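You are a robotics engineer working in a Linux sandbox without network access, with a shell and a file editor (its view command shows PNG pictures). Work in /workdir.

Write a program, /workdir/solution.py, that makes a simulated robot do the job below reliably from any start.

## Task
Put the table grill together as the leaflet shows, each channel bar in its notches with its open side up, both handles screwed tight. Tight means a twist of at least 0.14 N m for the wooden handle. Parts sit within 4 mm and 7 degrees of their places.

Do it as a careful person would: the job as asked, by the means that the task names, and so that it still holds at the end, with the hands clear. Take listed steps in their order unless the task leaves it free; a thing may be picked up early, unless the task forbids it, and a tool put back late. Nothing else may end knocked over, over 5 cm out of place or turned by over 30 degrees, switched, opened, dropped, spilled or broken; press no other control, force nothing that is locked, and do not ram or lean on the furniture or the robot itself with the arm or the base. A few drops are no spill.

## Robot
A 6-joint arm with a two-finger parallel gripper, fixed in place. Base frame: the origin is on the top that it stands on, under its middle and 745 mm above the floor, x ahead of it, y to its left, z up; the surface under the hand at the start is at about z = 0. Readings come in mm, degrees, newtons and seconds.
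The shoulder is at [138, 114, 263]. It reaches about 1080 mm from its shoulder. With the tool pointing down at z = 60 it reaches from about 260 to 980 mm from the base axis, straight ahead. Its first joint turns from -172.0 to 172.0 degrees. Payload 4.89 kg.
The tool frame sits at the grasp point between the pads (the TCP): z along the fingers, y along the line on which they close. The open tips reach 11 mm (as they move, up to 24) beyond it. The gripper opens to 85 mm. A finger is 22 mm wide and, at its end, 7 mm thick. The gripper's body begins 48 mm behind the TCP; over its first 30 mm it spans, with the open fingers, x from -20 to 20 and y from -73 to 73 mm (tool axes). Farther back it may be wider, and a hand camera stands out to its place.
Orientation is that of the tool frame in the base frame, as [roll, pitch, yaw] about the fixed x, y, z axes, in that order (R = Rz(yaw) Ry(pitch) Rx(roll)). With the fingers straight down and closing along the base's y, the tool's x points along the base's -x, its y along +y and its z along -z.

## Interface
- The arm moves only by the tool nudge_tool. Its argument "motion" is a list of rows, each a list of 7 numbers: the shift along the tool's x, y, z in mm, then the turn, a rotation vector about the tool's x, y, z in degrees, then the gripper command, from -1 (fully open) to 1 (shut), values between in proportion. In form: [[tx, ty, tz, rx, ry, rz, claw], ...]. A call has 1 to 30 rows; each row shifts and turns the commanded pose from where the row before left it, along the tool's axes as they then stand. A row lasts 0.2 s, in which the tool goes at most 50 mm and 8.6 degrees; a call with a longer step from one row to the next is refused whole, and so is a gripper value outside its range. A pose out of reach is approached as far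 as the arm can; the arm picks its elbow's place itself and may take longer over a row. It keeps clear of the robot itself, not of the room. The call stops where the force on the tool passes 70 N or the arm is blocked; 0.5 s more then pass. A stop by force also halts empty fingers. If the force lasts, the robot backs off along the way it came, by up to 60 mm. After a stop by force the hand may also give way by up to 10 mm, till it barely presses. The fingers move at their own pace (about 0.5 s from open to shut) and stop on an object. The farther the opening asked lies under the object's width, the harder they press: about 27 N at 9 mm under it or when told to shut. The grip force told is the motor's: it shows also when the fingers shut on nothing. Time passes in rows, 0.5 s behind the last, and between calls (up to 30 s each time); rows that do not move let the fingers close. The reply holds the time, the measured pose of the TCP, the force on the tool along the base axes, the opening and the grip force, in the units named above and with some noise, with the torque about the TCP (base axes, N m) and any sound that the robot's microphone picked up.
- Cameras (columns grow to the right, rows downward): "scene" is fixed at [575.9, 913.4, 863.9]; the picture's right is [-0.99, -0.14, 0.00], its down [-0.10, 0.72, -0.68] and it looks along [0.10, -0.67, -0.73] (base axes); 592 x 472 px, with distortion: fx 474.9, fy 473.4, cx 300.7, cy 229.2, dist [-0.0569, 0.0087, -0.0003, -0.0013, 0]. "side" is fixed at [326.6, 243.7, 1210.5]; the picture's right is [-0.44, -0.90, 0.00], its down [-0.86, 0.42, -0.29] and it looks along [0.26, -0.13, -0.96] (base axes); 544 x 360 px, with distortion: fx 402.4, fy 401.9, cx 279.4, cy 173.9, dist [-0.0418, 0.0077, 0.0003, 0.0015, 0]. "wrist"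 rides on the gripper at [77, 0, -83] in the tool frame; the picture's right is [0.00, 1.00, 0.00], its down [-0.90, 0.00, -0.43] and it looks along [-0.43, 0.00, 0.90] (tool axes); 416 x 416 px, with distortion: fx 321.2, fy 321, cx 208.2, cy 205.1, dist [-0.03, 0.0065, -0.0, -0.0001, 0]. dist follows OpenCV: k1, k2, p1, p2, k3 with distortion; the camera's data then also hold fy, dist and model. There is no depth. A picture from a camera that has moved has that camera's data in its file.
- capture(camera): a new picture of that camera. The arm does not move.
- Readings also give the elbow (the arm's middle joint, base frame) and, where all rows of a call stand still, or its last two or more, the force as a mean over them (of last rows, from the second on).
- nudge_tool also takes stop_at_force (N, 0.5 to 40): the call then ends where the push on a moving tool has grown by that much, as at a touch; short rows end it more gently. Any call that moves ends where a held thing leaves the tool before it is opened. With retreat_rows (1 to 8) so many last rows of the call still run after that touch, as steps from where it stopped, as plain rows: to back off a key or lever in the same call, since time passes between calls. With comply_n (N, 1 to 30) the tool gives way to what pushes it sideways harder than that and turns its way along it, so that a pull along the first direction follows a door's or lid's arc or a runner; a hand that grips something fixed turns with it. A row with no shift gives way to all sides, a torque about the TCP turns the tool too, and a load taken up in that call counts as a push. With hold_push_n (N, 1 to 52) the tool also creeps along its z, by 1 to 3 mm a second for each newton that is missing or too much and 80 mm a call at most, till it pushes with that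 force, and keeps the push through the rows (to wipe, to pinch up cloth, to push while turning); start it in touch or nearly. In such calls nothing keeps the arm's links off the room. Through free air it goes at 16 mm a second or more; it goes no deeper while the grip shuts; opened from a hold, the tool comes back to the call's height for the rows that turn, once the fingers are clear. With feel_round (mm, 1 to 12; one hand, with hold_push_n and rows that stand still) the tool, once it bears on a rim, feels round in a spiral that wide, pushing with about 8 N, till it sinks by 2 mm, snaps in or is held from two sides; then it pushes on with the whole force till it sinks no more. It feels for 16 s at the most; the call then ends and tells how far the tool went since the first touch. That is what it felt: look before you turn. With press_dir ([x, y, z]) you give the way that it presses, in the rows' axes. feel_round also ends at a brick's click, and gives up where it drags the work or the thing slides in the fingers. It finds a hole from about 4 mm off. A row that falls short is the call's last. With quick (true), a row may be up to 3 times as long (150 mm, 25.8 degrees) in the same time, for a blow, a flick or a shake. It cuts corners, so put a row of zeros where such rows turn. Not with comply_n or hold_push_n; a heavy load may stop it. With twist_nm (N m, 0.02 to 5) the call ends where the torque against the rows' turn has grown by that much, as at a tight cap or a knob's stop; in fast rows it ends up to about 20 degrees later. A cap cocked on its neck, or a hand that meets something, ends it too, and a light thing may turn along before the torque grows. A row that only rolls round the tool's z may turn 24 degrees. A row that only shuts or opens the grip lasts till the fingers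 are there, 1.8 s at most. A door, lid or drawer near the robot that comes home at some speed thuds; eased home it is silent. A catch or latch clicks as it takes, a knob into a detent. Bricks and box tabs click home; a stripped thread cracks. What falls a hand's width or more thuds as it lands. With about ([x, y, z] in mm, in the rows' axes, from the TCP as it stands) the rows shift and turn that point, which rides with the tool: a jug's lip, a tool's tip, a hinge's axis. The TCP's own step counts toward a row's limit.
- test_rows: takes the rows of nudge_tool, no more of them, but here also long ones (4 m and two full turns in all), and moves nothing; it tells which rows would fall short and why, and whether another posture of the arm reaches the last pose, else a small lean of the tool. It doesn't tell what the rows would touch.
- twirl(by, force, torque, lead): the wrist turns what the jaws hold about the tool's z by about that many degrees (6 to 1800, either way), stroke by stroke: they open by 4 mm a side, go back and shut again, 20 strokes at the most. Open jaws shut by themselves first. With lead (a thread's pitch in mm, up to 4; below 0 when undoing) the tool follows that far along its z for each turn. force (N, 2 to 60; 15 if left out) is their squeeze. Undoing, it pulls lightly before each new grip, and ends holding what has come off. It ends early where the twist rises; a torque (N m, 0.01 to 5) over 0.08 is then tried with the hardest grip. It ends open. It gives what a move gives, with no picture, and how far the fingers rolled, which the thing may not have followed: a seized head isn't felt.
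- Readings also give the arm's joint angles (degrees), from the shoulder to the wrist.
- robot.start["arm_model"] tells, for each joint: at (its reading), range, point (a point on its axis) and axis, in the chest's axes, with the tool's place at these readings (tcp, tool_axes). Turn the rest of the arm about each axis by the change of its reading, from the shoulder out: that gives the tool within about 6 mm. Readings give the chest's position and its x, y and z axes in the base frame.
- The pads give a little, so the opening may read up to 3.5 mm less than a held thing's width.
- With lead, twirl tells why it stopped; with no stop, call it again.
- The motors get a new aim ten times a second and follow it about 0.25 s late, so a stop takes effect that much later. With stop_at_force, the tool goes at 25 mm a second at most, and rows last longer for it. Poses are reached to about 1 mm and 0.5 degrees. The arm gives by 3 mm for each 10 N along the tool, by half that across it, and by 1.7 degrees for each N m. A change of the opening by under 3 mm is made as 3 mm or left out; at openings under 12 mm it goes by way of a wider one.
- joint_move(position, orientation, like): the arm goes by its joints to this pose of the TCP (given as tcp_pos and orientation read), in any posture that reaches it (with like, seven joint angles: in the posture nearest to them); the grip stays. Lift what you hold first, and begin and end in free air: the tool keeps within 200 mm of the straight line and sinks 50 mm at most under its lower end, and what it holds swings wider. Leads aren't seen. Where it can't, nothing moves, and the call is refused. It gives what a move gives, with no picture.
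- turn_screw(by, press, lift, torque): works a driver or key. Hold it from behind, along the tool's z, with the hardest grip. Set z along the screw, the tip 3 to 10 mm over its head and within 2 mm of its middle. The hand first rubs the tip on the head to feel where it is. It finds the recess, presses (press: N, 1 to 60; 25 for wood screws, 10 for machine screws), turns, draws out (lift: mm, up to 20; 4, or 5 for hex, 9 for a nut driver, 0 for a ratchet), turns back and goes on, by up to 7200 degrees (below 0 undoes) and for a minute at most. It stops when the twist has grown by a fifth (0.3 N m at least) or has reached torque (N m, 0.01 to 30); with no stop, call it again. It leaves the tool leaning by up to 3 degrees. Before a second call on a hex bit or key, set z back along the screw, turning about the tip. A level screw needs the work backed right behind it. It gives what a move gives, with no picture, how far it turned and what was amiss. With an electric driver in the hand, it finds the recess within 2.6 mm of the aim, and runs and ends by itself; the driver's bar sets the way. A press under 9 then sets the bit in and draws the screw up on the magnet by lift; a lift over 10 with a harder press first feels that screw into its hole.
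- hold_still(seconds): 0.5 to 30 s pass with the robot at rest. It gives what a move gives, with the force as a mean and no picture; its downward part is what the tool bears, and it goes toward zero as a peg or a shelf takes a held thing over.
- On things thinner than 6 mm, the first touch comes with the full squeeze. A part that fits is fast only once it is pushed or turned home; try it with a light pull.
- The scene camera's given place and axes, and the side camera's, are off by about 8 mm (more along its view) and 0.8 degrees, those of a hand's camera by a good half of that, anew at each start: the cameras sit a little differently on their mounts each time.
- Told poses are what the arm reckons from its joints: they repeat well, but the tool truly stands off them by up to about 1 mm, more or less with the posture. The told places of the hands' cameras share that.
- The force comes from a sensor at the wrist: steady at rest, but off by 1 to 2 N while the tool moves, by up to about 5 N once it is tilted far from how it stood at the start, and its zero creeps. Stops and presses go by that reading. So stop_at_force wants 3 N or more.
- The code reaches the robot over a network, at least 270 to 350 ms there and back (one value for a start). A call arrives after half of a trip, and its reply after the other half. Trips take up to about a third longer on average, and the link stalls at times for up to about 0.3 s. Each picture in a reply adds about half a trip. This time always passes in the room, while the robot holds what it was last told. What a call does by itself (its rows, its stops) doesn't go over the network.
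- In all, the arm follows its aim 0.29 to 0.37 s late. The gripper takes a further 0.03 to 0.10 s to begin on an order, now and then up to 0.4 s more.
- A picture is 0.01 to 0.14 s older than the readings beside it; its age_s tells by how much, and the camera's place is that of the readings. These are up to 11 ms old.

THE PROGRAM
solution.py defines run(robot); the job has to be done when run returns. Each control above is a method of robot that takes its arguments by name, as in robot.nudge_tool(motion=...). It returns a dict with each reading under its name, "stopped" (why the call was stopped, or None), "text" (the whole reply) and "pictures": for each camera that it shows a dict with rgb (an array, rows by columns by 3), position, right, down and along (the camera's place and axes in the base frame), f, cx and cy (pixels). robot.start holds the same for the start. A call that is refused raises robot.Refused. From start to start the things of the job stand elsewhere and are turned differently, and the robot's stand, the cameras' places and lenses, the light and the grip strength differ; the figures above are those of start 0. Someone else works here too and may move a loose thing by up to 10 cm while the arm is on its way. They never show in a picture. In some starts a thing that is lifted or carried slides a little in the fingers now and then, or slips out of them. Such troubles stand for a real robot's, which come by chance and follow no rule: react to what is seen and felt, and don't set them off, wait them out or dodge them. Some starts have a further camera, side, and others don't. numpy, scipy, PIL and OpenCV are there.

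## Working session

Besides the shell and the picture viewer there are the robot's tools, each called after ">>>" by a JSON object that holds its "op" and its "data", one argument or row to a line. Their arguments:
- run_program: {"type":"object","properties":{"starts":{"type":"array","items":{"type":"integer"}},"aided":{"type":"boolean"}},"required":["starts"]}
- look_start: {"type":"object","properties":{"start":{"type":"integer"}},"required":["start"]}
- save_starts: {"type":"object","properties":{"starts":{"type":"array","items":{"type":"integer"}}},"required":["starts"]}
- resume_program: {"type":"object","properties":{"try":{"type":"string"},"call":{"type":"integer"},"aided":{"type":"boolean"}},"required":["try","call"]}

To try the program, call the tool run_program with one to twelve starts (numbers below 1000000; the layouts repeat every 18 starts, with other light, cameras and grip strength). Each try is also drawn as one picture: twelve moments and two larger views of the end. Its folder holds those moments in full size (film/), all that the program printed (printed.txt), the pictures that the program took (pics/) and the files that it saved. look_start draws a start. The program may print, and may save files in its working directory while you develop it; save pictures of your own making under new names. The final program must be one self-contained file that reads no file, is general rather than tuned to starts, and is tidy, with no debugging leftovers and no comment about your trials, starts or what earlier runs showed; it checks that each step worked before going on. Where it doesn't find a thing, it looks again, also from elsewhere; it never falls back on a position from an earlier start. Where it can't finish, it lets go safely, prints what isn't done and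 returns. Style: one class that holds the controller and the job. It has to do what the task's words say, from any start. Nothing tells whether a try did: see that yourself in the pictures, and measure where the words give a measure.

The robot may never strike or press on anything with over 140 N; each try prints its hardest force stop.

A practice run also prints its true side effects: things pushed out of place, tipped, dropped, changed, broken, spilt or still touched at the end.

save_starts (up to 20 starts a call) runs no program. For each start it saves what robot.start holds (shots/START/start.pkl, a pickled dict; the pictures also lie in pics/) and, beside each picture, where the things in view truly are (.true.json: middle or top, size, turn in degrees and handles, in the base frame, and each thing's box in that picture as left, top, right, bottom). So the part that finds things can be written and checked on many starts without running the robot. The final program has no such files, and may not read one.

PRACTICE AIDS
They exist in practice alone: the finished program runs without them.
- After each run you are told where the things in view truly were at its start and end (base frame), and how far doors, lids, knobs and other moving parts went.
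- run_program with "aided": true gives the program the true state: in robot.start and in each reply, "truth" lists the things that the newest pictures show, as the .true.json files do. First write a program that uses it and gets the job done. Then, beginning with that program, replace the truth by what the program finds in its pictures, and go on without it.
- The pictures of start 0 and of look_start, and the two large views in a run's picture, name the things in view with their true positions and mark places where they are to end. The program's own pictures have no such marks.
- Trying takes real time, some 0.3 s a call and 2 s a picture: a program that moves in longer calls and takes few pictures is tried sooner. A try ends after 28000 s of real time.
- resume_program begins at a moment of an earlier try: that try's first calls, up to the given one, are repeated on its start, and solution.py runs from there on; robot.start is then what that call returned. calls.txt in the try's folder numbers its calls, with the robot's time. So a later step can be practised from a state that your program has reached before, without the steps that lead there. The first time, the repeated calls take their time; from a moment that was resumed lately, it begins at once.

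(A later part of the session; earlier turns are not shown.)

>>> {"op": "run_program", "data": {
  "starts": [4,8,9,10,11,12,13,15,1,7,14,17],
  "aided": true
}}

```text
start 4: the program ran to its end; ended at 1366 s after 667 calls; force stops 0; side effects: none; picture: runs/021_start4/film.png
truly, at the start (base frame, mm): table grill firebox middle [550.0, -280.0, 51.0], turned -180.0 degrees; ember pan middle [81.0, -362.0, 21.0], turned -50.0 degrees; grease gutter middle [605.0, -2.0, 9.0], turned 133.0 degrees; notched rail middle [314.0, -319.0, 26.0], turned -93.0 degrees; notched rail middle [272.0, -317.0, 26.0], turned -93.0 degrees; wind shield middle [230.0, -315.0, 49.0], turned -93.0 degrees; channel bar middle [895.0, -215.0, 8.0], turned -90.0 degrees; channel bar middle [638.0, -501.0, 8.0], turned -177.0 degrees; channel bar middle [882.0, -285.0, 8.0], turned 88.0 degrees; channel bar middle [825.0, 4.0, 8.0], turned 163.0 degrees; channel bar middle [934.0, -342.0, 8.0], turned 82.0 degrees; channel bar middle [758.0, -509.0, 8.0], turned 94.0 degrees; channel bar middle [925.0, -416.0, 8.0], turned -92.0 degrees; channel bar middle [954.0, -549.0, 8.0], turned -167.0 degrees; wooden handle middle [745.0, -106.0, 14.0], turned -97.0 degrees; wooden handle middle [426.0, -30.0, 14.0], turned 37.0 degrees
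truly, at the end (base frame, mm): table grill firebox middle [550.0, -280.0, 51.0], turned 180.0 degrees; ember pan middle [549.0, -294.0, 61.0], turned -1.0 degrees; grease gutter middle [551.0, -196.0, 77.0], turned 179.0 degrees; notched rail middle [548.0, -340.0, 92.0], turned 0.0 degrees; notched rail middle [549.0, -245.0, 87.0], turned 0.0 degrees; wind shield middle [548.0, -374.0, 116.0], turned 0.0 degrees; channel bar middle [565.0, -280.0, 104.0], turned 0.0 degrees; channel bar middle [628.0, -281.0, 104.0], turned 0.0 degrees; channel bar middle [501.0, -277.0, 104.0], turned 180.0 degrees; channel bar middle [597.0, -280.0, 104.0], turned 0.0 degrees; channel bar middle [469.0, -277.0, 104.0], turned 180.0 degrees; channel bar middle [533.0, -279.0, 104.0], turned 0.0 degrees; channel bar middle [436.0, -277.0, 104.0], turned -1.0 degrees; channel bar middle [661.0, -280.0, 104.0], turned 0.0 degrees; wooden handle middle [728.0, -293.0, 93.0], turned 37.0 degrees; wooden handle middle [372.0, -292.0, 93.0], turned 126.0 degrees
the grill is put together
VERDICT OK 0 worst 3.3

start 8: the program ran to its end; ended at 2320 s after 1328 calls; force stops 0; side effects: none; picture: runs/021_start8/film.png
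truly, at the start (base frame, mm): table grill firebox middle [602.0, 90.0, 51.0], turned -134.0 degrees; ember pan middle [249.0, -208.0, 21.0], turned -45.0 degrees; grease gutter middle [293.0, 129.0, 9.0], turned -107.0 degrees; notched rail middle [456.0, -89.0, 26.0], turned -46.0 degrees; notched rail middle [426.0, -118.0, 26.0], turned -46.0 degrees; wind shield middle [396.0, -148.0, 49.0], turned -46.0 degrees; channel bar middle [794.0, 529.0, 8.0], turned 106.0 degrees; channel bar middle [520.0, 290.0, 8.0], turned 143.0 degrees; channel bar middle [873.0, 379.0, 8.0], turned -44.0 degrees; channel bar middle [805.0, 416.0, 8.0], turned -43.0 degrees; channel bar middle [908.0, 244.0, 8.0], turned -54.0 degrees; channel bar middle [720.0, -10.0, 8.0], turned -38.0 degrees; channel bar middle [921.0, 128.0, 8.0], turned 133.0 degrees; channel bar middle [948.0, 52.0, 8.0], turned -51.0 degrees; wooden handle middle [594.0, 450.0, 14.0], turned -131.0 degrees; wooden handle middle [439.0, 379.0, 14.0], turned 138.0 degrees
truly, at the end (base frame, mm): table grill firebox middle [601.0, 91.0, 51.0], turned -134.0 degrees; ember pan middle [612.0, 81.0, 61.0], turned 45.0 degrees; grease gutter middle [541.0, 149.0, 77.0], turned 46.0 degrees; notched rail middle [643.0, 48.0, 92.0], turned 46.0 degrees; notched rail middle [576.0, 115.0, 87.0], turned 46.0 degrees; wind shield middle [668.0, 25.0, 116.0], turned 46.0 degrees; channel bar middle [522.0, 11.0, 104.0], turned -135.0 degrees; channel bar middle [679.0, 170.0, 104.0], turned 46.0 degrees; channel bar middle [565.0, 58.0, 104.0], turned 45.0 degrees; channel bar middle [634.0, 125.0, 104.0], turned -134.0 degrees; channel bar middle [590.0, 79.0, 104.0], turned -134.0 degrees; channel bar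 middle [657.0, 147.0, 104.0], turned 46.0 degrees; channel bar middle [613.0, 102.0, 104.0], turned 46.0 degrees; channel bar middle [544.0, 33.0, 104.0], turned 46.0 degrees; wooden handle middle [735.0, 209.0, 93.0], turned -60.0 degrees; wooden handle middle [486.0, -45.0, 93.0], turned 57.0 degrees
left handle: it slipped out of the fingers
left handle: it slipped out of the fingers
channel bar 6: it slipped out of the fingers
channel bar 6: it slipped out of the fingers
channel bar 7: the fingers did not shut on it
channel bar 8: it slipped out of the fingers
channel bar 8: it slipped out of the fingers
the grill is put together
VERDICT OK 0 worst 2.7

start 9: the program ran to its end; ended at 1377 s after 673 calls; force stops 0; side effects: none; picture: runs/021_start9/film.png
truly, at the start (base frame, mm): table grill firebox middle [400.0, -330.0, 51.0], turned -180.0 degrees; ember pan middle [-63.0, -356.0, 21.0], turned -68.0 degrees; grease gutter middle [494.0, -43.0, 9.0], turned -9.0 degrees; notched rail middle [172.0, -393.0, 26.0], turned -90.0 degrees; notched rail middle [130.0, -394.0, 26.0], turned -90.0 degrees; wind shield middle [88.0, -394.0, 49.0], turned -90.0 degrees; channel bar middle [846.0, -151.0, 8.0], turned 170.0 degrees; channel bar middle [724.0, -264.0, 8.0], turned -70.0 degrees; channel bar middle [732.0, -332.0, 8.0], turned -87.0 degrees; channel bar middle [755.0, -390.0, 8.0], turned -80.0 degrees; channel bar middle [745.0, -441.0, 8.0], turned -90.0 degrees; channel bar middle [757.0, -485.0, 8.0], turned -89.0 degrees; channel bar middle [744.0, -647.0, 8.0], turned 158.0 degrees; channel bar middle [495.0, -630.0, 8.0], turned 124.0 degrees; wooden handle middle [309.0, -165.0, 14.0], turned -98.0 degrees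; wooden handle middle [426.0, -134.0, 14.0], turned 98.0 degrees
truly, at the end (base frame, mm): table grill firebox middle [400.0, -329.0, 51.0], turned -180.0 degrees; ember pan middle [399.0, -346.0, 61.0], turned 0.0 degrees; grease gutter middle [399.0, -246.0, 77.0], turned 0.0 degrees; notched rail middle [401.0, -389.0, 92.0], turned 0.0 degrees; notched rail middle [400.0, -294.0, 87.0], turned 0.0 degrees; wind shield middle [401.0, -423.0, 116.0], turned 0.0 degrees; channel bar middle [385.0, -329.0, 104.0], turned -179.0 degrees; channel bar middle [513.0, -327.0, 104.0], turned -180.0 degrees; channel bar middle [481.0, -329.0, 104.0], turned -179.0 degrees; channel bar middle [416.0, -330.0, 104.0], turned -179.0 degrees; channel bar middle [353.0, -330.0, 104.0], turned 1.0 degrees; channel bar middle [320.0, -331.0, 104.0], turned -179.0 degrees; channel bar middle [288.0, -329.0, 104.0], turned 1.0 degrees; channel bar middle [449.0, -328.0, 104.0], turned 1.0 degrees; wooden handle middle [222.0, -343.0, 93.0], turned 39.0 degrees; wooden handle middle [578.0, -342.0, 93.0], turned 35.0 degrees
the grill is put together
VERDICT OK 0 worst 2.4

start 10: the program ran to its end; ended at 1381 s after 677 calls; force stops 0; side effects: none; picture: runs/021_start10/film.png
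truly, at the start (base frame, mm): table grill firebox middle [550.0, -280.0, 51.0], turned 180.0 degrees; ember pan middle [114.0, -316.0, 21.0], turned -103.0 degrees; grease gutter middle [553.0, -13.0, 9.0], turned 46.0 degrees; notched rail middle [318.0, -331.0, 26.0], turned -91.0 degrees; notched rail middle [276.0, -330.0, 26.0], turned -91.0 degrees; wind shield middle [234.0, -329.0, 49.0], turned -91.0 degrees; channel bar middle [834.0, -71.0, 8.0], turned 155.0 degrees; channel bar middle [861.0, -258.0, 8.0], turned -90.0 degrees; channel bar middle [853.0, -310.0, 8.0], turned 95.0 degrees; channel bar middle [858.0, -420.0, 8.0], turned -156.0 degrees; channel bar middle [974.0, -161.0, 8.0], turned -60.0 degrees; channel bar middle [708.0, -445.0, 8.0], turned -87.0 degrees; channel bar middle [942.0, -556.0, 8.0], turned 81.0 degrees; channel bar middle [664.0, -598.0, 8.0], turned -39.0 degrees; wooden handle middle [967.0, -393.0, 14.0], turned -139.0 degrees; wooden handle middle [386.0, -37.0, 14.0], turned 161.0 degrees
truly, at the end (base frame, mm): table grill firebox middle [550.0, -280.0, 51.0], turned 180.0 degrees; ember pan middle [550.0, -295.0, 61.0], turned 0.0 degrees; grease gutter middle [550.0, -197.0, 77.0], turned -180.0 degrees; notched rail middle [549.0, -340.0, 92.0], turned 0.0 degrees; notched rail middle [550.0, -245.0, 87.0], turned 0.0 degrees; wind shield middle [550.0, -374.0, 116.0], turned 0.0 degrees; channel bar middle [630.0, -280.0, 104.0], turned 0.0 degrees; channel bar middle [566.0, -280.0, 104.0], turned 180.0 degrees; channel bar middle [502.0, -280.0, 104.0], turned 0.0 degrees; channel bar middle [470.0, -280.0, 104.0], turned 0.0 degrees; channel bar middle [438.0, -279.0, 104.0], turned 0.0 degrees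; channel bar middle [598.0, -282.0, 104.0], turned 180.0 degrees; channel bar middle [662.0, -279.0, 104.0], turned 179.0 degrees; channel bar middle [535.0, -280.0, 104.0], turned 179.0 degrees; wooden handle middle [728.0, -293.0, 93.0], turned 37.0 degrees; wooden handle middle [372.0, -292.0, 93.0], turned 119.0 degrees
the grill is put together
VERDICT OK 0 worst 2.4

start 11: the program ran to its end; ended at 1249 s after 642 calls; force stops 0; side effects: none; picture: runs/021_start11/film.png
truly, at the start (base frame, mm): table grill firebox middle [547.0, 154.0, 51.0], turned -136.0 degrees; ember pan middle [293.0, -206.0, 21.0], turned -38.0 degrees; grease gutter middle [336.0, 362.0, 9.0], turned 133.0 degrees; notched rail middle [388.0, -29.0, 26.0], turned -45.0 degrees; notched rail middle [359.0, -59.0, 26.0], turned -45.0 degrees; wind shield middle [329.0, -88.0, 49.0], turned -45.0 degrees; channel bar middle [820.0, 325.0, 8.0], turned -50.0 degrees; channel bar middle [709.0, 444.0, 8.0], turned -47.0 degrees; channel bar middle [515.0, 506.0, 8.0], turned 69.0 degrees; channel bar middle [811.0, 390.0, 8.0], turned -40.0 degrees; channel bar middle [751.0, 401.0, 8.0], turned -43.0 degrees; channel bar middle [924.0, 288.0, 8.0], turned 157.0 degrees; channel bar middle [755.0, 88.0, 8.0], turned -74.0 degrees; channel bar middle [1005.0, 183.0, 8.0], turned -173.0 degrees; wooden handle middle [609.0, 536.0, 14.0], turned 89.0 degrees; wooden handle middle [224.0, 226.0, 14.0], turned 163.0 degrees
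truly, at the end (base frame, mm): table grill firebox middle [546.0, 155.0, 51.0], turned -137.0 degrees; ember pan middle [556.0, 142.0, 61.0], turned 43.0 degrees; grease gutter middle [489.0, 215.0, 77.0], turned -137.0 degrees; notched rail middle [588.0, 112.0, 92.0], turned 43.0 degrees; notched rail middle [522.0, 181.0, 87.0], turned 43.0 degrees; wind shield middle [611.0, 87.0, 116.0], turned 43.0 degrees; channel bar middle [534.0, 146.0, 104.0], turned -137.0 degrees; channel bar middle [581.0, 190.0, 104.0], turned -137.0 degrees; channel bar middle [628.0, 232.0, 104.0], turned -137.0 degrees; channel bar middle [511.0, 124.0, 104.0], turned -137.0 degrees; channel bar middle [557.0, 168.0, 104.0], turned -137.0 degrees; channel bar middle [489.0, 101.0, 104.0], turned -137.0 degrees; channel bar middle [604.0, 211.0, 104.0], turned -137.0 degrees; channel bar middle [464.0, 80.0, 104.0], turned 44.0 degrees; wooden handle middle [684.0, 267.0, 93.0], turned 87.0 degrees; wooden handle middle [425.0, 23.0, 93.0], turned 88.0 degrees
the grill is put together
VERDICT OK 0 worst 2.1

start 12: the program ran to its end; ended at 1793 s after 971 calls; force stops 0; side effects: none; picture: runs/021_start12/film.png
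truly, at the start (base frame, mm): table grill firebox middle [517.0, -361.0, 51.0], turned 175.0 degrees; ember pan middle [17.0, -369.0, 21.0], turned -115.0 degrees; grease gutter middle [554.0, -79.0, 9.0], turned -120.0 degrees; notched rail middle [261.0, -327.0, 26.0], turned -86.0 degrees; notched rail middle [219.0, -330.0, 26.0], turned -86.0 degrees; wind shield middle [178.0, -334.0, 49.0], turned -86.0 degrees; channel bar middle [867.0, -251.0, 8.0], turned -101.0 degrees; channel bar middle [843.0, -344.0, 8.0], turned -88.0 degrees; channel bar middle [720.0, -37.0, 8.0], turned 151.0 degrees; channel bar middle [848.0, -436.0, 8.0], turned -84.0 degrees; channel bar middle [866.0, -490.0, 8.0], turned 97.0 degrees; channel bar middle [557.0, -585.0, 8.0], turned 76.0 degrees; channel bar middle [934.0, -552.0, 8.0], turned 83.0 degrees; channel bar middle [692.0, -646.0, 8.0], turned -180.0 degrees; wooden handle middle [760.0, -180.0, 14.0], turned 51.0 degrees; wooden handle middle [362.0, -114.0, 14.0], turned -119.0 degrees
truly, at the end (base frame, mm): table grill firebox middle [517.0, -359.0, 51.0], turned 175.0 degrees; ember pan middle [517.0, -374.0, 61.0], turned -5.0 degrees; grease gutter middle [525.0, -277.0, 77.0], turned -5.0 degrees; notched rail middle [512.0, -419.0, 92.0], turned -5.0 degrees; notched rail middle [520.0, -324.0, 87.0], turned -5.0 degrees; wind shield middle [508.0, -452.0, 116.0], turned -5.0 degrees; channel bar middle [534.0, -360.0, 104.0], turned -5.0 degrees; channel bar middle [501.0, -357.0, 104.0], turned 175.0 degrees; channel bar middle [565.0, -362.0, 104.0], turned -5.0 degrees; channel bar middle [469.0, -354.0, 104.0], turned -5.0 degrees; channel bar middle [406.0, -349.0, 104.0], turned 175.0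 degrees; channel bar middle [597.0, -367.0, 104.0], turned -5.0 degrees; channel bar middle [628.0, -369.0, 104.0], turned 175.0 degrees; channel bar middle [438.0, -351.0, 104.0], turned -5.0 degrees; wooden handle middle [693.0, -388.0, 93.0], turned 35.0 degrees; wooden handle middle [338.0, -356.0, 93.0], turned 36.0 degrees
rear rail: it slipped out of the fingers
wind shield: something holds it down
channel bar 2: it slipped out of the fingers
channel bar 2: the fingers did not shut on it
the grill is put together
VERDICT OK 0 worst 1.4

start 13: the program ran to its end; ended at 1261 s after 625 calls; force stops 0; side effects: none; picture: runs/021_start13/film.png
truly, at the start (base frame, mm): table grill firebox middle [444.0, -351.0, 51.0], turned -180.0 degrees; ember pan middle [-8.0, -344.0, 21.0], turned -74.0 degrees; grease gutter middle [359.0, -183.0, 9.0], turned -173.0 degrees; notched rail middle [207.0, -414.0, 26.0], turned -97.0 degrees; notched rail middle [165.0, -409.0, 26.0], turned -97.0 degrees; wind shield middle [124.0, -404.0, 49.0], turned -97.0 degrees; channel bar middle [825.0, -316.0, 8.0], turned 122.0 degrees; channel bar middle [668.0, -120.0, 8.0], turned 57.0 degrees; channel bar middle [684.0, -289.0, 8.0], turned 14.0 degrees; channel bar middle [884.0, -521.0, 8.0], turned -78.0 degrees; channel bar middle [740.0, -445.0, 8.0], turned -107.0 degrees; channel bar middle [695.0, -710.0, 8.0], turned -130.0 degrees; channel bar middle [576.0, -553.0, 8.0], turned 88.0 degrees; channel bar middle [833.0, -589.0, 8.0], turned -81.0 degrees; wooden handle middle [486.0, -98.0, 14.0], turned 101.0 degrees; wooden handle middle [376.0, -20.0, 14.0], turned 73.0 degrees
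truly, at the end (base frame, mm): table grill firebox middle [444.0, -351.0, 51.0], turned -180.0 degrees; ember pan middle [444.0, -366.0, 61.0], turned 1.0 degrees; grease gutter middle [443.0, -268.0, 77.0], turned 0.0 degrees; notched rail middle [444.0, -411.0, 92.0], turned 0.0 degrees; notched rail middle [443.0, -316.0, 87.0], turned 0.0 degrees; wind shield middle [444.0, -445.0, 116.0], turned 0.0 degrees; channel bar middle [428.0, -350.0, 104.0], turned 0.0 degrees; channel bar middle [556.0, -349.0, 104.0], turned 180.0 degrees; channel bar middle [524.0, -350.0, 104.0], turned -180.0 degrees; channel bar middle [332.0, -351.0, 104.0], turned 0.0 degrees; channel bar middle [459.0, -351.0, 104.0], turned 0.0 degrees; channel bar middle [396.0, -351.0, 104.0], turned 0.0 degrees; channel bar middle [492.0, -349.0, 104.0], turned -180.0 degrees; channel bar middle [363.0, -350.0, 104.0], turned 0.0 degrees; wooden handle middle [622.0, -363.0, 93.0], turned 35.0 degrees; wooden handle middle [266.0, -365.0, 93.0], turned 103.0 degrees
the grill is put together
VERDICT OK 0 worst 1.6

start 15: the program ran to its end; ended at 1495 s after 748 calls; force stops 0; side effects: none; picture: runs/021_start15/film.png
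truly, at the start (base frame, mm): table grill firebox middle [550.0, -280.0, 51.0], turned -180.0 degrees; ember pan middle [58.0, -309.0, 21.0], turned -33.0 degrees; grease gutter middle [631.0, -125.0, 9.0], turned 1.0 degrees; notched rail middle [307.0, -294.0, 26.0], turned -93.0 degrees; notched rail middle [265.0, -292.0, 26.0], turned -93.0 degrees; wind shield middle [223.0, -290.0, 49.0], turned -93.0 degrees; channel bar middle [902.0, -200.0, 8.0], turned -96.0 degrees; channel bar middle [867.0, -243.0, 8.0], turned -89.0 degrees; channel bar middle [1005.0, -312.0, 8.0], turned 107.0 degrees; channel bar middle [830.0, 7.0, 8.0], turned 98.0 degrees; channel bar middle [891.0, -379.0, 8.0], turned -94.0 degrees; channel bar middle [892.0, -480.0, 8.0], turned 121.0 degrees; channel bar middle [677.0, -560.0, 8.0], turned -57.0 degrees; channel bar middle [872.0, -586.0, 8.0], turned 82.0 degrees; wooden handle middle [631.0, -53.0, 14.0], turned -72.0 degrees; wooden handle middle [384.0, -121.0, 14.0], turned -123.0 degrees
truly, at the end (base frame, mm): table grill firebox middle [550.0, -279.0, 51.0], turned 180.0 degrees; ember pan middle [550.0, -293.0, 61.0], turned 0.0 degrees; grease gutter middle [550.0, -196.0, 77.0], turned 180.0 degrees; notched rail middle [549.0, -339.0, 92.0], turned 0.0 degrees; notched rail middle [551.0, -244.0, 87.0], turned -1.0 degrees; wind shield middle [549.0, -373.0, 116.0], turned 0.0 degrees; channel bar middle [535.0, -279.0, 104.0], turned -1.0 degrees; channel bar middle [567.0, -279.0, 104.0], turned 179.0 degrees; channel bar middle [438.0, -278.0, 104.0], turned 179.0 degrees; channel bar middle [630.0, -280.0, 104.0], turned -1.0 degrees; channel bar middle [502.0, -279.0, 104.0], turned -1.0 degrees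; channel bar middle [470.0, -277.0, 104.0], turned 179.0 degrees; channel bar middle [599.0, -279.0, 104.0], turned 179.0 degrees; channel bar middle [662.0, -279.0, 104.0], turned 179.0 degrees; wooden handle middle [728.0, -294.0, 93.0], turned 34.0 degrees; wooden handle middle [372.0, -291.0, 93.0], turned -104.0 degrees
right handle: the fingers met something
the grill is put together
VERDICT OK 0 worst 2.0

start 1: the program ran to its end; ended at 1442 s after 747 calls; force stops 0; side effects: none; picture: runs/021_start1/film.png
truly, at the start (base frame, mm): table grill firebox middle [400.0, -330.0, 51.0], turned -180.0 degrees; ember pan middle [-88.0, -335.0, 21.0], turned -165.0 degrees; grease gutter middle [304.0, -92.0, 9.0], turned -7.0 degrees; notched rail middle [162.0, -390.0, 26.0], turned -89.0 degrees; notched rail middle [120.0, -390.0, 26.0], turned -89.0 degrees; wind shield middle [78.0, -391.0, 49.0], turned -89.0 degrees; channel bar middle [683.0, -171.0, 8.0], turned -150.0 degrees; channel bar middle [774.0, -310.0, 8.0], turned -79.0 degrees; channel bar middle [857.0, -404.0, 8.0], turned -102.0 degrees; channel bar middle [746.0, -626.0, 8.0], turned 89.0 degrees; channel bar middle [625.0, -476.0, 8.0], turned 1.0 degrees; channel bar middle [764.0, -507.0, 8.0], turned -68.0 degrees; channel bar middle [393.0, -528.0, 8.0], turned 82.0 degrees; channel bar middle [568.0, -555.0, 8.0], turned -165.0 degrees; wooden handle middle [474.0, -166.0, 14.0], turned -167.0 degrees; wooden handle middle [324.0, -474.0, 14.0], turned 172.0 degrees
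truly, at the end (base frame, mm): table grill firebox middle [400.0, -329.0, 51.0], turned -180.0 degrees; ember pan middle [401.0, -343.0, 61.0], turned -180.0 degrees; grease gutter middle [398.0, -246.0, 77.0], turned 0.0 degrees; notched rail middle [399.0, -389.0, 92.0], turned 0.0 degrees; notched rail middle [399.0, -294.0, 87.0], turned 0.0 degrees; wind shield middle [400.0, -423.0, 116.0], turned 0.0 degrees; channel bar middle [479.0, -327.0, 104.0], turned 0.0 degrees; channel bar middle [384.0, -329.0, 104.0], turned 0.0 degrees; channel bar middle [319.0, -330.0, 104.0], turned -180.0 degrees; channel bar middle [287.0, -330.0, 104.0], turned -180.0 degrees; channel bar middle [448.0, -328.0, 104.0], turned -180.0 degrees; channel bar middle [352.0, -329.0, 104.0], turned 0.0 degrees; channel bar middle [512.0, -327.0, 104.0], turned -180.0 degrees; channel bar middle [416.0, -328.0, 104.0], turned 0.0 degrees; wooden handle middle [222.0, -343.0, 93.0], turned 35.0 degrees; wooden handle middle [578.0, -342.0, 93.0], turned 20.0 degrees
left handle: it slipped out of the fingers
the grill is put together
VERDICT OK 0 worst 2.1

start 7: the program ran to its end; ended at 1514 s after 1197 calls; force stops 0; side effects: none; picture: runs/021_start7/film.png
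truly, at the start (base frame, mm): table grill firebox middle [307.0, -456.0, 51.0], turned -90.0 degrees; ember pan middle [316.0, -933.0, 21.0], turned 9.0 degrees; grease gutter middle [18.0, -560.0, 9.0], turned -83.0 degrees; notched rail middle [399.0, -727.0, 26.0], turned -15.0 degrees; notched rail middle [388.0, -768.0, 26.0], turned -15.0 degrees; wind shield middle [377.0, -808.0, 49.0], turned -15.0 degrees; channel bar middle [84.0, -287.0, 8.0], turned -176.0 degrees; channel bar middle [274.0, -75.0, 8.0], turned 26.0 degrees; channel bar middle [348.0, -155.0, 8.0], turned 1.0 degrees; channel bar middle [399.0, -135.0, 8.0], turned 176.0 degrees; channel bar middle [449.0, -137.0, 8.0], turned 1.0 degrees; channel bar middle [487.0, -192.0, 8.0], turned -2.0 degrees; channel bar middle [585.0, -372.0, 8.0], turned 114.0 degrees; channel bar middle [603.0, -174.0, 8.0], turned -45.0 degrees; wooden handle middle [182.0, -194.0, 14.0], turned 111.0 degrees; wooden handle middle [67.0, -760.0, 14.0], turned -153.0 degrees
truly, at the end (base frame, mm): table grill firebox middle [306.0, -455.0, 51.0], turned -90.0 degrees; ember pan middle [321.0, -456.0, 61.0], turned -89.0 degrees; grease gutter middle [222.0, -455.0, 77.0], turned -90.0 degrees; notched rail middle [271.0, -455.0, 87.0], turned -90.0 degrees; notched rail middle [367.0, -455.0, 92.0], turned -90.0 degrees; wind shield middle [400.0, -455.0, 116.0], turned -90.0 degrees; channel bar middle [307.0, -375.0, 104.0], turned -90.0 degrees; channel bar middle [306.0, -344.0, 104.0], turned 90.0 degrees; channel bar middle [307.0, -407.0, 104.0], turned 90.0 degrees; channel bar middle [305.0, -439.0, 104.0], turned 90.0 degrees; channel bar middle [306.0, -471.0, 104.0], turned -90.0 degrees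; channel bar middle [305.0, -503.0, 104.0], turned -90.0 degrees; channel bar middle [306.0, -568.0, 104.0], turned 90.0 degrees; channel bar middle [305.0, -535.0, 104.0], turned -90.0 degrees; wooden handle middle [320.0, -633.0, 93.0], turned 136.0 degrees; wooden handle middle [318.0, -277.0, 93.0], turned 114.0 degrees
the grill is put together
VERDICT OK 0 worst 1.4

start 14: the program ran to its end; ended at 2165 s after 1228 calls; force stops 0; side effects: none; picture: runs/021_start14/film.png
truly, at the start (base frame, mm): table grill firebox middle [553.0, -230.0, 51.0], turned 179.0 degrees; ember pan middle [99.0, -325.0, 21.0], turned -93.0 degrees; grease gutter middle [558.0, 36.0, 9.0], turned 121.0 degrees; notched rail middle [306.0, -291.0, 26.0], turned -94.0 degrees; notched rail middle [264.0, -288.0, 26.0], turned -94.0 degrees; wind shield middle [222.0, -285.0, 49.0], turned -94.0 degrees; channel bar middle [921.0, -36.0, 8.0], turned 2.0 degrees; channel bar middle [931.0, -179.0, 8.0], turned -84.0 degrees; channel bar middle [755.0, 17.0, 8.0], turned -126.0 degrees; channel bar middle [801.0, -559.0, 8.0], turned -176.0 degrees; channel bar middle [906.0, -268.0, 8.0], turned 59.0 degrees; channel bar middle [498.0, -404.0, 8.0], turned 96.0 degrees; channel bar middle [698.0, -574.0, 8.0], turned 143.0 degrees; channel bar middle [979.0, -463.0, 8.0], turned 0.0 degrees; wooden handle middle [843.0, -114.0, 14.0], turned 97.0 degrees; wooden handle middle [363.0, 29.0, 14.0], turned -87.0 degrees
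truly, at the end (base frame, mm): table grill firebox middle [552.0, -229.0, 51.0], turned 179.0 degrees; ember pan middle [552.0, -243.0, 61.0], turned -1.0 degrees; grease gutter middle [554.0, -145.0, 77.0], turned 179.0 degrees; notched rail middle [553.0, -194.0, 87.0], turned -1.0 degrees; notched rail middle [552.0, -289.0, 92.0], turned -1.0 degrees; wind shield middle [552.0, -323.0, 116.0], turned -1.0 degrees; channel bar middle [569.0, -228.0, 104.0], turned 0.0 degrees; channel bar middle [472.0, -227.0, 104.0], turned 179.0 degrees; channel bar middle [633.0, -228.0, 104.0], turned -1.0 degrees; channel bar middle [441.0, -227.0, 104.0], turned -1.0 degrees; channel bar middle [506.0, -227.0, 104.0], turned 179.0 degrees; channel bar middle [664.0, -230.0, 104.0], turned -1.0 degrees; channel bar middle [537.0, -227.0, 104.0], turned -1.0 degrees; channel bar middle [601.0, -229.0, 104.0], turned -1.0 degrees; wooden handle middle [730.0, -244.0, 93.0], turned 55.0 degrees; wooden handle middle [374.0, -240.0, 93.0], turned 69.0 degrees
right handle: it slipped out of the fingers
left handle: it slipped out of the fingers
left handle: it slipped out of the fingers
grease gutter: it slipped out of the fingers
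front rail: something holds it down
channel bar 4: it slipped out of the fingers
channel bar 4: the fingers did not shut on it
the grill is put together
VERDICT OK 0 worst 2.2

start 17: the program ran to its end; ended at 1544 s after 788 calls; force stops 0; side effects: none; picture: runs/021_start17/film.png
truly, at the start (base frame, mm): table grill firebox middle [533.0, -322.0, 51.0], turned -176.0 degrees; ember pan middle [73.0, -298.0, 21.0], turned -91.0 degrees; grease gutter middle [322.0, -83.0, 9.0], turned 20.0 degrees; notched rail middle [288.0, -366.0, 26.0], turned -86.0 degrees; notched rail middle [246.0, -369.0, 26.0], turned -86.0 degrees; wind shield middle [204.0, -372.0, 49.0], turned -86.0 degrees; channel bar middle [745.0, -106.0, 8.0], turned 81.0 degrees; channel bar middle [843.0, -262.0, 8.0], turned -93.0 degrees; channel bar middle [899.0, -196.0, 8.0], turned 105.0 degrees; channel bar middle [920.0, -323.0, 8.0], turned -87.0 degrees; channel bar middle [643.0, -535.0, 8.0], turned 136.0 degrees; channel bar middle [858.0, -460.0, 8.0], turned 66.0 degrees; channel bar middle [844.0, -569.0, 8.0], turned 81.0 degrees; channel bar middle [831.0, -662.0, 8.0], turned 94.0 degrees; wooden handle middle [788.0, -366.0, 14.0], turned 166.0 degrees; wooden handle middle [599.0, -108.0, 14.0], turned 56.0 degrees
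truly, at the end (base frame, mm): table grill firebox middle [532.0, -321.0, 51.0], turned -177.0 degrees; ember pan middle [533.0, -336.0, 61.0], turned 2.0 degrees; grease gutter middle [527.0, -238.0, 77.0], turned -177.0 degrees; notched rail middle [535.0, -381.0, 92.0], turned 3.0 degrees; notched rail middle [531.0, -286.0, 87.0], turned 3.0 degrees; wind shield middle [537.0, -415.0, 116.0], turned 3.0 degrees; channel bar middle [645.0, -315.0, 104.0], turned -177.0 degrees; channel bar middle [548.0, -319.0, 104.0], turned 3.0 degrees; channel bar middle [516.0, -322.0, 104.0], turned 3.0 degrees; channel bar middle [484.0, -323.0, 104.0], turned 3.0 degrees; channel bar middle [581.0, -317.0, 104.0], turned 3.0 degrees; channel bar middle [453.0, -324.0, 104.0], turned -177.0 degrees; channel bar middle [420.0, -326.0, 104.0], turned -177.0 degrees; channel bar middle [612.0, -316.0, 104.0], turned 3.0 degrees; wooden handle middle [711.0, -324.0, 93.0], turned 36.0 degrees; wooden handle middle [355.0, -344.0, 93.0], turned 119.0 degrees
getting ready: it slipped out of the fingers
channel bar 5: it slipped out of the fingers
the grill is put together
VERDICT OK 0 worst 1.5
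```

```bash
cd /workdir; cp -r src dev/src_021; for s in 8 12; do python3 dev/ins.py 021_start$s | cut -c1-230; done
```

```text
== 021_start8
p-1 TAKE_ST
p15 upright low [1.5, -0.4, 0.0]
p17 upright | held [-1.7, -0.5, 0.2] -6.3 t1 fb [0.2, 0.5] low [0.1, 0.2, 5.9]
p22 upright low [0.5, 0.5, 0.1]
p24 upright !! advance ('it slipped out of the fingers')
p26 TAKE_ST
p41 upright low [1.8, -0.6, -0.6]
p43 upright !! advance ('it slipped out of the fingers')
p45 TAKE_ST
p60 upright | held [-0.7, 0.1, 0.2] -41.2 t0 fb [0.4, 0.7] low [-0.5, -0.3, 4.2]
p65 pan | held [6.2, -0.5, 1.6] 0.1 t30 fb [0.3, 0.3] FR:none low [-2.4, -1.0, 1.5]
p70 gutter | held [-0.8, -0.4, -0.1] 0.0 t0 fb [1.0, 0.4] FR:sank low [-3.0, -1.4, -0.0]
p75 rail | held [0.5, -0.2, 0.0] -0.1 t0 fb [0.7, 0.6] low [-0.1, -0.4, -0.6]
p80 rail | held [0.1, -0.0, -0.1] -0.5 t0 fb [1.2, 0.2] low [-0.6, -0.4, 0.5]
p85 shield | held [0.5, 0.1, -0.4] 0.0 t0 fb [1.1, -0.0] low [-0.1, 0.1, 0.0]
p90 bar | held [-0.9, 0.2, 1.7] -0.3 t3 fb [1.0, 0.4] low [-0.1, 0.3, 1.4]
p95 bar | held [-1.2, -1.0, 0.9] -0.9 t3 fb [1.2, 0.2] low [0.1, -0.5, 1.2] -> is_seated False
p100 bar | held [1.5, 0.4, -0.3] -0.1 t3 fb [0.9, 0.1] low [0.1, 0.0, -0.1]
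p104 bar | held [-0.7, 0.7, -0.3] 0.0 t3 fb [0.8, 0.1] low [-0.1, 0.9, -0.1]
p109 bar | held [-0.6, 1.1, 1.4] -0.1 t3 fb [0.5, 0.7] low [0.2, 0.8, 1.8]
p114 bar | held [-0.2, -0.5, 0.4] -0.2 t3 fb [0.6, 0.6] low [-0.5, -0.3, -0.2]
p119 bar !! advance ('it slipped out of the fingers')
p121 TAKE_ST
p136 bar !! advance ('it slipped out of the fingers')
p138 TAKE_ST
p153 bar | held [-1.3, -0.9, 0.5] 0.5 t3 fb [0.2, 0.1] low [1.1, 0.2, 0.2]
p158 bar -> UPSET ERR [ 3.  -1.9 -1. ] -0.6 tilt 90 low [-0.4, -3.6, -2.5]
p160 bar -> UPSET low [-0.1, -3.6, -3.8]
p162 bar -> UPSET ERR [ 1.  -0.3 -1. ] -0.0 tilt 90 low [-0.2, -4.4, -3.4]
p164 bar -> UPSET ERR [-5.3  1.5 -1. ] 0.2 tilt 90 low [0.6, -4.4, -4.1]
p166 bar -> UPSET ERR [ 2.5 -6.7 -2. ] 0.4 tilt 45 !! advance ('the fingers did not shut on it')
p168 TAKE_ST
p183 bar | held [-0.8, 0.1, 0.1] -0.3 t3 fb [0.5, 0.3] low [-0.2, 0.6, -0.1]
p188 bar -> UPSET ERR [-4.7 -0.3 -1. ] 0.3 tilt 90 !! advance ('it slipped out of the fingers')
p190 TAKE_ST
p205 bar -> UPSET ERR [-5.5  1.5 -1. ] 0.6 tilt 90 !! advance ('it slipped out of the fingers')
p207 TAKE_ST
p222 bar | held [0.4, -0.6, 0.5] 0.5 t3 fb [0.9, 0.4] low [0.1, -0.1, -0.2]
== 021_start12
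p-1 TAKE_ST low [0.2, 0.1, 0.3]
p17 upright low [0.2, 0.7, -0.4]
p19 upright | held [0.5, -0.4, -0.1] -10.7 t0 fb [-0.6, -1.2] low [-0.4, 0.5, 4.1]
p24 upright low [-0.3, 0.2, 0.4]
p26 upright | held [-0.0, 0.5, -0.1] -6.9 t0 fb [-0.3, -0.3] low [0.3, -0.1, 4.3]
p31 pan | held [1.0, 0.8, -0.0] 0.4 t0 fb [-0.7, -0.6] low [0.1, 0.3, -0.5]
p36 gutter | held [0.7, -0.3, 1.7] 0.2 t0 fb [-0.5, -0.6] FR:none low [0.3, 1.6, -0.2]
p41 rail | held [-0.3, 0.0, -0.2] 0.3 t0 fb [-0.1, -0.5] low [-0.2, 0.4, -0.3]
p46 rail !! advance ('it slipped out of the fingers')
p48 TAKE_ST
p63 rail | held [0.1, -0.3, -0.4] 0.4 t0 fb [-0.6, -0.4] low [-0.6, 0.3, 0.2]
p68 shield | held [-0.1, -0.3, 13.2] -0.7 t0 fb [-0.2, -0.5] FR:none low [0.7, -0.0, 12.6] !! advance ('something holds it down') FR:none low [2.2, 3.5, 12.0]
p71 TAKE_ST
p86 shield | held [-0.4, 0.3, -0.6] -0.3 t0 fb [0.3, -0.5] low [-0.2, 0.3, -0.2]
p91 bar | held [0.4, -0.3, -0.3] -0.5 t3 fb [0.3, -0.7] low [0.6, -0.7, -0.1]
p96 bar !! advance ('it slipped out of the fingers')
p98 TAKE_ST
p113 bar !! advance ('the fingers did not shut on it')
p115 TAKE_ST
p130 bar | held [1.3, -0.1, -0.1] -0.1 t3 fb [-0.1, -0.3] low [-0.3, -0.1, 0.1]
p135 bar | held [-0.4, 0.3, 0.2] -0.4 t3 fb [0.8, -0.6] low [0.2, 0.1, -0.1]
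p140 bar | held [-0.3, 0.7, -0.2] 0.0 t3 fb [0.0, -0.6] low [0.5, -0.2, -0.5]
p145 bar | held [1.0, 0.3, -1.0] -0.3 t2 fb [0.1, -0.8] low [0.5, -0.3, -0.4]
p150 bar | held [-0.1, 0.5, 0.3] -0.2 t3 fb [0.9, -0.1] low [-0.3, 0.0, 0.3]
p155 bar | held [0.1, -0.5, -0.3] -0.1 t3 fb [0.7, -0.4] low [0.5, 0.1, 0.1]
p160 bar | held [1.0, 0.1, 0.1] -0.2 t3 fb [0.2, -0.8] low [-0.1, -0.3, 0.1]
```

```bash
cd /workdir && for s in 14 15 4; do python3 dev/ins.py 021_start$s | cut -c1-200; done; grep -c "ARM PRESS" runs/021_*/log.txt
```

```text
== 021_start14
p-1 TAKE_ST low [-0.7, -0.1, 4.0]
p17 upright !! advance ('it slipped out of the fingers')
p19 TAKE_ST
p34 upright low [0.3, -0.4, -0.0]
p36 upright | held [-1.1, -0.7, 0.1] -63.7 t0 fb [-0.2, -0.4] low [-0.5, -0.6, 5.5]
p41 upright low [0.6, 0.1, -0.2]
p43 upright !! advance ('it slipped out of the fingers')
p45 TAKE_ST
p60 upright !! advance ('it slipped out of the fingers')
p62 TAKE_ST
p77 upright | held [-1.3, 1.1, 0.1] -55.0 t0 fb [0.3, -0.3] low [-0.9, -0.2, 3.6]
p82 pan | held [2.4, -0.0, 0.1] 0.1 t14 fb [-0.4, -0.9] low [0.1, -0.1, 0.4]
p87 gutter !! advance ('it slipped out of the fingers')
p89 TAKE_ST
p104 gutter | held [1.1, -0.7, 0.2] 0.5 t0 fb [-0.7, -0.8] low [0.3, -0.1, 0.6]
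p109 rail !! advance ('something holds it down')
p111 TAKE_ST
p126 rail | held [0.9, -0.6, -0.3] 0.5 t0 fb [-0.7, -0.8] low [-0.4, 0.2, 1.8]
p131 rail | held [0.5, -0.2, -0.4] -0.2 t0 fb [-0.7, -1.0] FR:sank low [2.5, 0.4, -0.3]
p136 shield | held [0.4, -0.9, -0.6] 0.2 t0 fb [-0.0, -1.0] low [-0.5, 0.6, -0.2]
p141 bar | held [-0.5, -0.5, 0.2] 0.4 t3 fb [-0.1, -1.0] low [0.3, -0.6, 0.2]
p146 bar | held [0.4, 0.5, 1.1] 0.5 t3 fb [0.1, -0.7] low [-0.0, -0.5, 1.3]
p151 bar | held [0.9, 0.4, -0.3] -0.5 t3 fb [-0.5, -0.9] low [-0.3, 0.3, -0.5]
p156 bar !! advance ('it slipped out of the fingers')
p158 TAKE_ST
p173 bar !! advance ('the fingers did not shut on it')
p175 TAKE_ST
p190 bar | held [-0.2, 0.4, -1.0] 0.5 t3 fb [-0.6, -0.9] low [0.2, 0.3, -0.1]
p195 bar -> UPSET ERR [ 4.8  0.6 -1. ] 0.8 tilt 90 low [0.0, -3.0, -3.3]
p197 bar | held [0.7, 0.7, 1.8] -0.4 t3 fb [-0.4, -0.7] low [0.3, 0.3, 1.6]
p202 bar | held [0.8, 0.2, -0.2] -0.2 t3 fb [-0.6, -0.7] low [0.2, -0.4, 0.2]
p207 bar | held [-0.5, 0.3, -0.2] 0.5 t3 fb [-0.3, -1.4] low [0.3, -0.0, -0.2]
p212 bar | held [0.6, -0.2, 1.7] 0.4 t5 fb [-0.5, -0.6] low [0.8, -0.1, 0.7]
== 021_start15
p-1 TAKE_ST low [-0.1, -0.2, -1.0]
p17 upright !! advance ('the fingers met something')
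p19 TAKE_ST
p34 upright low [-1.2, 0.1, -0.1]
p36 upright | held [-0.5, 0.4, 0.1] -6.5 t0 fb [-0.5, 0.2] low [-0.7, 0.5, 3.8]
p41 upright low [0.5, 0.3, 0.6]
p43 upright | held [0.0, 0.9, -0.3] 1.3 t0 fb [0.4, 0.6] FR:sank low [0.1, 0.6, 4.1]
p48 pan | held [6.7, -0.2, 1.7] -0.3 t24 fb [-0.2, 0.6] FR:sank FR:sank low [0.9, -1.7, 2.3]
p53 gutter | held [-0.7, 0.9, -0.2] -0.5 t0 fb [0.3, 0.5] low [-0.0, 0.0, 0.4]
p58 rail | held [1.6, 0.1, -0.9] 0.4 t0 fb [0.0, 0.3] low [0.3, 0.2, -0.3]
p63 rail | held [0.7, 0.6, 0.1] -0.4 t0 fb [0.4, 0.2] low [-0.2, 0.5, 0.8]
p68 shield | held [0.2, -0.6, -0.0] 0.3 t0 fb [0.4, 0.6] low [-0.2, -0.2, 0.2]
p73 bar | held [1.1, -0.7, 0.2] 0.1 t2 fb [0.5, 0.5] low [-0.1, 0.2, 0.1]
p78 bar | held [0.3, -0.1, -0.1] -0.5 t3 fb [0.0, 0.8] low [0.2, -0.3, -0.1]
p83 bar | held [0.5, 0.2, -1.3] -0.5 t3 fb [0.4, 0.6] low [0.2, 0.5, -0.3]
p88 bar | held [0.6, 0.8, 0.2] 0.0 t3 fb [0.2, 0.6] low [-0.1, -0.5, -0.1]
p93 bar | held [-0.0, 0.7, -0.2] -0.5 t3 fb [0.2, 0.9] low [-0.1, 0.0, -0.5]
p98 bar | held [-0.6, -1.1, -0.2] -0.4 t3 fb [0.4, 0.8] low [0.3, 0.2, 0.1]
p103 bar | held [-0.8, -0.3, 1.1] 1.2 t3 fb [0.4, 0.6] low [0.4, -0.2, 0.5]
p108 bar | held [0.0, 0.7, 0.1] 0.4 t3 fb [0.5, 0.5] low [-0.0, 0.5, -0.0]
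== 021_start4
p-1 TAKE_ST low [-0.2, 0.5, 0.7]
p17 upright low [0.9, 0.9, -0.2]
p19 upright | held [-0.4, 0.2, -0.3] -6.4 t0 fb [0.7, 0.0] low [-0.4, -0.4, 6.8]
p24 upright low [1.2, 0.7, -0.5]
p26 upright | held [-0.7, -0.1, -0.6] -5.9 t0 fb [1.1, -0.1] FR:sank low [1.9, 1.5, 3.7]
p31 pan -> is_there False -> pick False
p33 pan | held [1.1, 0.7, 0.1] 0.3 t0 fb [0.9, -0.9] low [0.6, 1.0, -0.5]
p38 gutter | held [0.2, 0.0, -0.3] -0.5 t0 fb [0.8, -1.0] low [-0.5, 0.3, 0.6]
p43 rail | held [0.5, -1.0, -0.5] 0.5 t0 fb [1.0, -0.9] low [1.0, 0.1, 0.1]
p48 rail | held [-0.4, -0.8, 0.3] -0.3 t1 fb [1.0, -1.2] FR:sank low [0.8, 0.1, -0.3]
p53 shield | held [-0.2, -0.5, -0.4] 0.3 t0 fb [0.9, -0.8] low [-0.1, 0.4, -0.3]
p58 bar | held [0.1, -0.3, -0.0] 0.1 t3 fb [0.8, -0.8] low [-0.3, 0.2, 0.3]
p63 bar | held [-1.0, 0.4, 0.3] 0.3 t3 fb [1.6, -0.2] low [0.0, 0.3, 0.5]
p68 bar | held [-0.1, 0.2, 0.5] 0.0 t3 fb [1.4, -0.4] low [-0.3, 0.4, 0.4]
p73 bar | held [0.4, -0.3, 0.2] 0.1 t3 fb [1.4, -0.2] low [0.5, -0.4, 0.4]
p78 bar | held [-0.6, 0.5, -0.1] 0.4 t3 fb [1.3, -0.5] low [-0.4, 0.0, -0.5]
p83 bar | held [0.7, 0.3, 0.7] 0.3 t3 fb [1.3, -0.5] low [-0.3, -0.0, 0.4]
p88 bar | held [0.3, 0.1, 0.4] 0.1 t3 fb [1.4, -0.6] low [-0.2, 0.1, 0.2]
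p93 bar | held [1.1, 0.3, -0.1] -0.1 t2 fb [1.4, -0.4] low [-0.1, -0.1, 0.1]
runs/021_start1/log.txt:0
runs/021_start10/log.txt:0
runs/021_start11/log.txt:0
runs/021_start12/log.txt:0
runs/021_start13/log.txt:0
runs/021_start14/log.txt:0
runs/021_start15/log.txt:0
runs/021_start17/log.txt:0
runs/021_start4/log.txt:0
runs/021_start7/log.txt:0
runs/021_start8/log.txt:0
runs/021_start9/log.txt:0
```

```bash
cd /workdir && grep -n -E "p15[89]\]|p16[0-8]\]" runs/021_start8/log.txt | grep -v test_rows | cut -c1-200 | head -70
```

```text
394:[928 1684s p158]    fit firebox 2 q=0.50 moved [ 0.8 -0.3  0.   0.   0.   0.1] ERR [ 1.  -0.2 -0.5] -0.4 tilt 0
395:[928 1684s p158]    fit bar 2 q=0.45 moved [ 2.   1.1 -0.1 -0.1  0.   0.1] ERR [-0.1  1.3 -0.2] 0.7 tilt 3
396:[928 1684s p158] ADVANCE bar
397:[928 1684s p158] FIND bar[965.8  29.    0. ]
398:[932 1689s p159]    locate bar [0.95] ERR [-1.4 -1.4 -1. ] -1.0 tilt 90
399:[932 1689s p159]    fit bar 1 q=0.30 moved [ 4.5 -0.5  0.   0.   0.   0.4] ERR [ 3.  -1.9 -1. ] -0.6 tilt 90
400:[932 1689s p159]  -> UPSET ERR [ 3.  -1.9 -1. ] -0.6 tilt 90
401:[934 1689s p159]   plan bar 240 cost 0.0 x 0 z 33 tilt 0 mis [0. 0. 0.] open 32 q [ -6.  78.  23. 101.  90. 133.] [ 13.  54.  78.  91.  58. 121.] 1.0s
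402:[934 1689s p159] PICK bar[969.5  31.5   0. ]
403:[941 1710s p160]    shut 15.8 31.4 [-0.6, 0.4, 0.8]
404:[942 1714s p160] PUT_DOWN
405:[948 1732s p160]    nudge_tool ['stop_at_force=4'] row 16: PUSH [562.0, 386.7, 27.4] F [-1.9, -0.9, 0.1] [0.08, -0.06, -0.18] gap 15.8   
406:[948 1732s p160]    lowered bar [-0.4 -3.6 -2.5  0.   0.1  0.1]
407:[951 1738s p160]  -> advance False
408:[951 1738s p160] ADVANCE bar
409:[951 1738s p160] FIND bar[540.  400.1   0. ]
410:[956 1744s p161]    locate bar [0.98] 
411:[956 1744s p161]    fit bar 1 q=0.39 moved [ 4.1  0.9  0.   0.   0.  -0.3] 
412:[956 1744s p161]  -> UPSET 
413:[958 1744s p161]   plan bar 240 cost 0.0 x 0 z 33 tilt 0 mis [0. 0. 0.] open 32 q [ 26.  41. 102. 142.  90. 147.] [ 13.  54.  78.  91.  58. 121.] 1.6s
414:[958 1744s p161] PICK bar[551.2 394.1  -0. ]
415:[964 1758s p162]    shut 16.9 31.5 [-0.3, -0.5, 0.8]
416:[965 1761s p162] PUT_DOWN
417:[971 1777s p162]    nudge_tool ['stop_at_force=4'] row 16: PUSH [561.7, 388.0, 28.2] F [-2.0, -0.5, 1.0] [-0.02, -0.2, -0.16] gap 16.9   
418:[971 1777s p162]    lowered bar [-0.1 -3.6 -3.8  0.   0.   0. ]
419:[974 1783s p162]  -> advance False
420:[974 1783s p162] ADVANCE bar
421:[974 1783s p162] FIND bar[540.  400.1   0. ]
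422:[979 1789s p163]    locate bar [0.97] ERR [-1. -0. -1.] 0.0 tilt 90
423:[979 1789s p163]    fit bar 1 q=0.42 moved [ 2.1 -0.2  0.   0.  -0.  -0. ] ERR [ 1.  -0.3 -1. ] -0.0 tilt 90
424:[979 1789s p163]  -> UPSET ERR [ 1.  -0.3 -1. ] -0.0 tilt 90
425:[981 1789s p163]   plan bar 240 cost 0.0 x 0 z 33 tilt 0 mis [0. 0. 0.] open 32 q [ 26.  40. 103. 143.  90. 146.] [ 13.  54.  78.  91.  58. 121.] 1.6s
426:[981 1789s p163] PICK bar[548.7 391.8  -0. ]
427:[987 1803s p164]    shut 15.8 32.0 [0.1, 0.9, 1.3]
428:[988 1806s p164] PUT_DOWN
429:[994 1822s p164]    nudge_tool ['stop_at_force=4'] row 16: PUSH [561.9, 387.8, 26.2] F [-1.8, -0.3, -0.1] [0.01, -0.01, -0.09] gap 15.8   
430:[994 1822s p164]    lowered bar [-0.2 -4.4 -3.4 -0.1  0.2  0.3]
431:[997 1828s p164]  -> advance False
432:[997 1828s p164] ADVANCE bar
433:[997 1828s p164] FIND bar[540.  400.1   0. ]
434:[1002 1834s p165]    locate bar [0.97] ERR [-0.2  0.5 -1. ] 0.0 tilt 90
435:[1002 1834s p165]    fit bar 1 q=0.36 moved [-5.1  1.   0.   0.   0.   0.2] ERR [-5.3  1.5 -1. ] 0.2 tilt 90
436:[1002 1834s p165]  -> UPSET ERR [-5.3  1.5 -1. ] 0.2 tilt 90
437:[1004 1834s p165]   plan bar 240 cost 0.0 x 0 z 33 tilt 0 mis [0. 0. 0.] open 32 q [ 27.  40. 104. 144.  90. 147.] [ 13.  54.  78.  91.  58. 121.] 1.6s
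438:[1004 1834s p165] PICK bar[534.  396.2   0. ]
439:[1010 1848s p166]    shut 15.8 31.9 [-0.2, 0.0, 0.4]
440:[1011 1851s p166] PUT_DOWN
441:[1017 1866s p166]    nudge_tool ['stop_at_force=4'] row 16: PUSH [562.1, 388.6, 26.2] F [-1.7, -0.1, 0.1] [0.0, -0.03, -0.06] gap 15.8   
442:[1017 1866s p166]    lowered bar [ 0.6 -4.4 -4.1  0.2 -0.1  0.1]
443:[1020 1872s p166]  -> advance False
444:[1020 1872s p166] ADVANCE bar
445:[1020 1872s p166] FIND bar[540.  400.1   0. ]
446:[1025 1878s p167]    locate bar [0.93] ERR [ 0.3  0.7 -2. ] 0.0 tilt 45
447:[1025 1878s p167]    fit bar 1 q=0.37 moved [ 2.3 -7.4  0.   0.   0.   0.4] ERR [ 2.5 -6.7 -2. ] 0.4 tilt 45
448:[1025 1878s p167]  -> UPSET ERR [ 2.5 -6.7 -2. ] 0.4 tilt 45
449:[1027 1878s p167]   plan bar 240 cost 0.0 x 0 z 33 tilt 0 mis [0. 0. 0.] open 32 q [ 27.  41. 101. 142.  90. 146.] [ 13.  54.  78.  91.  58. 121.] 1.6s
450:[1027 1878s p167] PICK bar[555.1 400.9   0. ]
451:[1033 1892s p168]    shut 2.9 26.9 [-0.2, -0.7, 0.1]
452:[1033 1892s p168] !! pick RuntimeError('the fingers did not shut on it')
453:[1033 1892s p168] !! advance RuntimeError('the fingers did not shut on it')
454:[1033 1892s p168] FREE_HAND
455:[1035 1897s p168] TAKE_STOCK
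```

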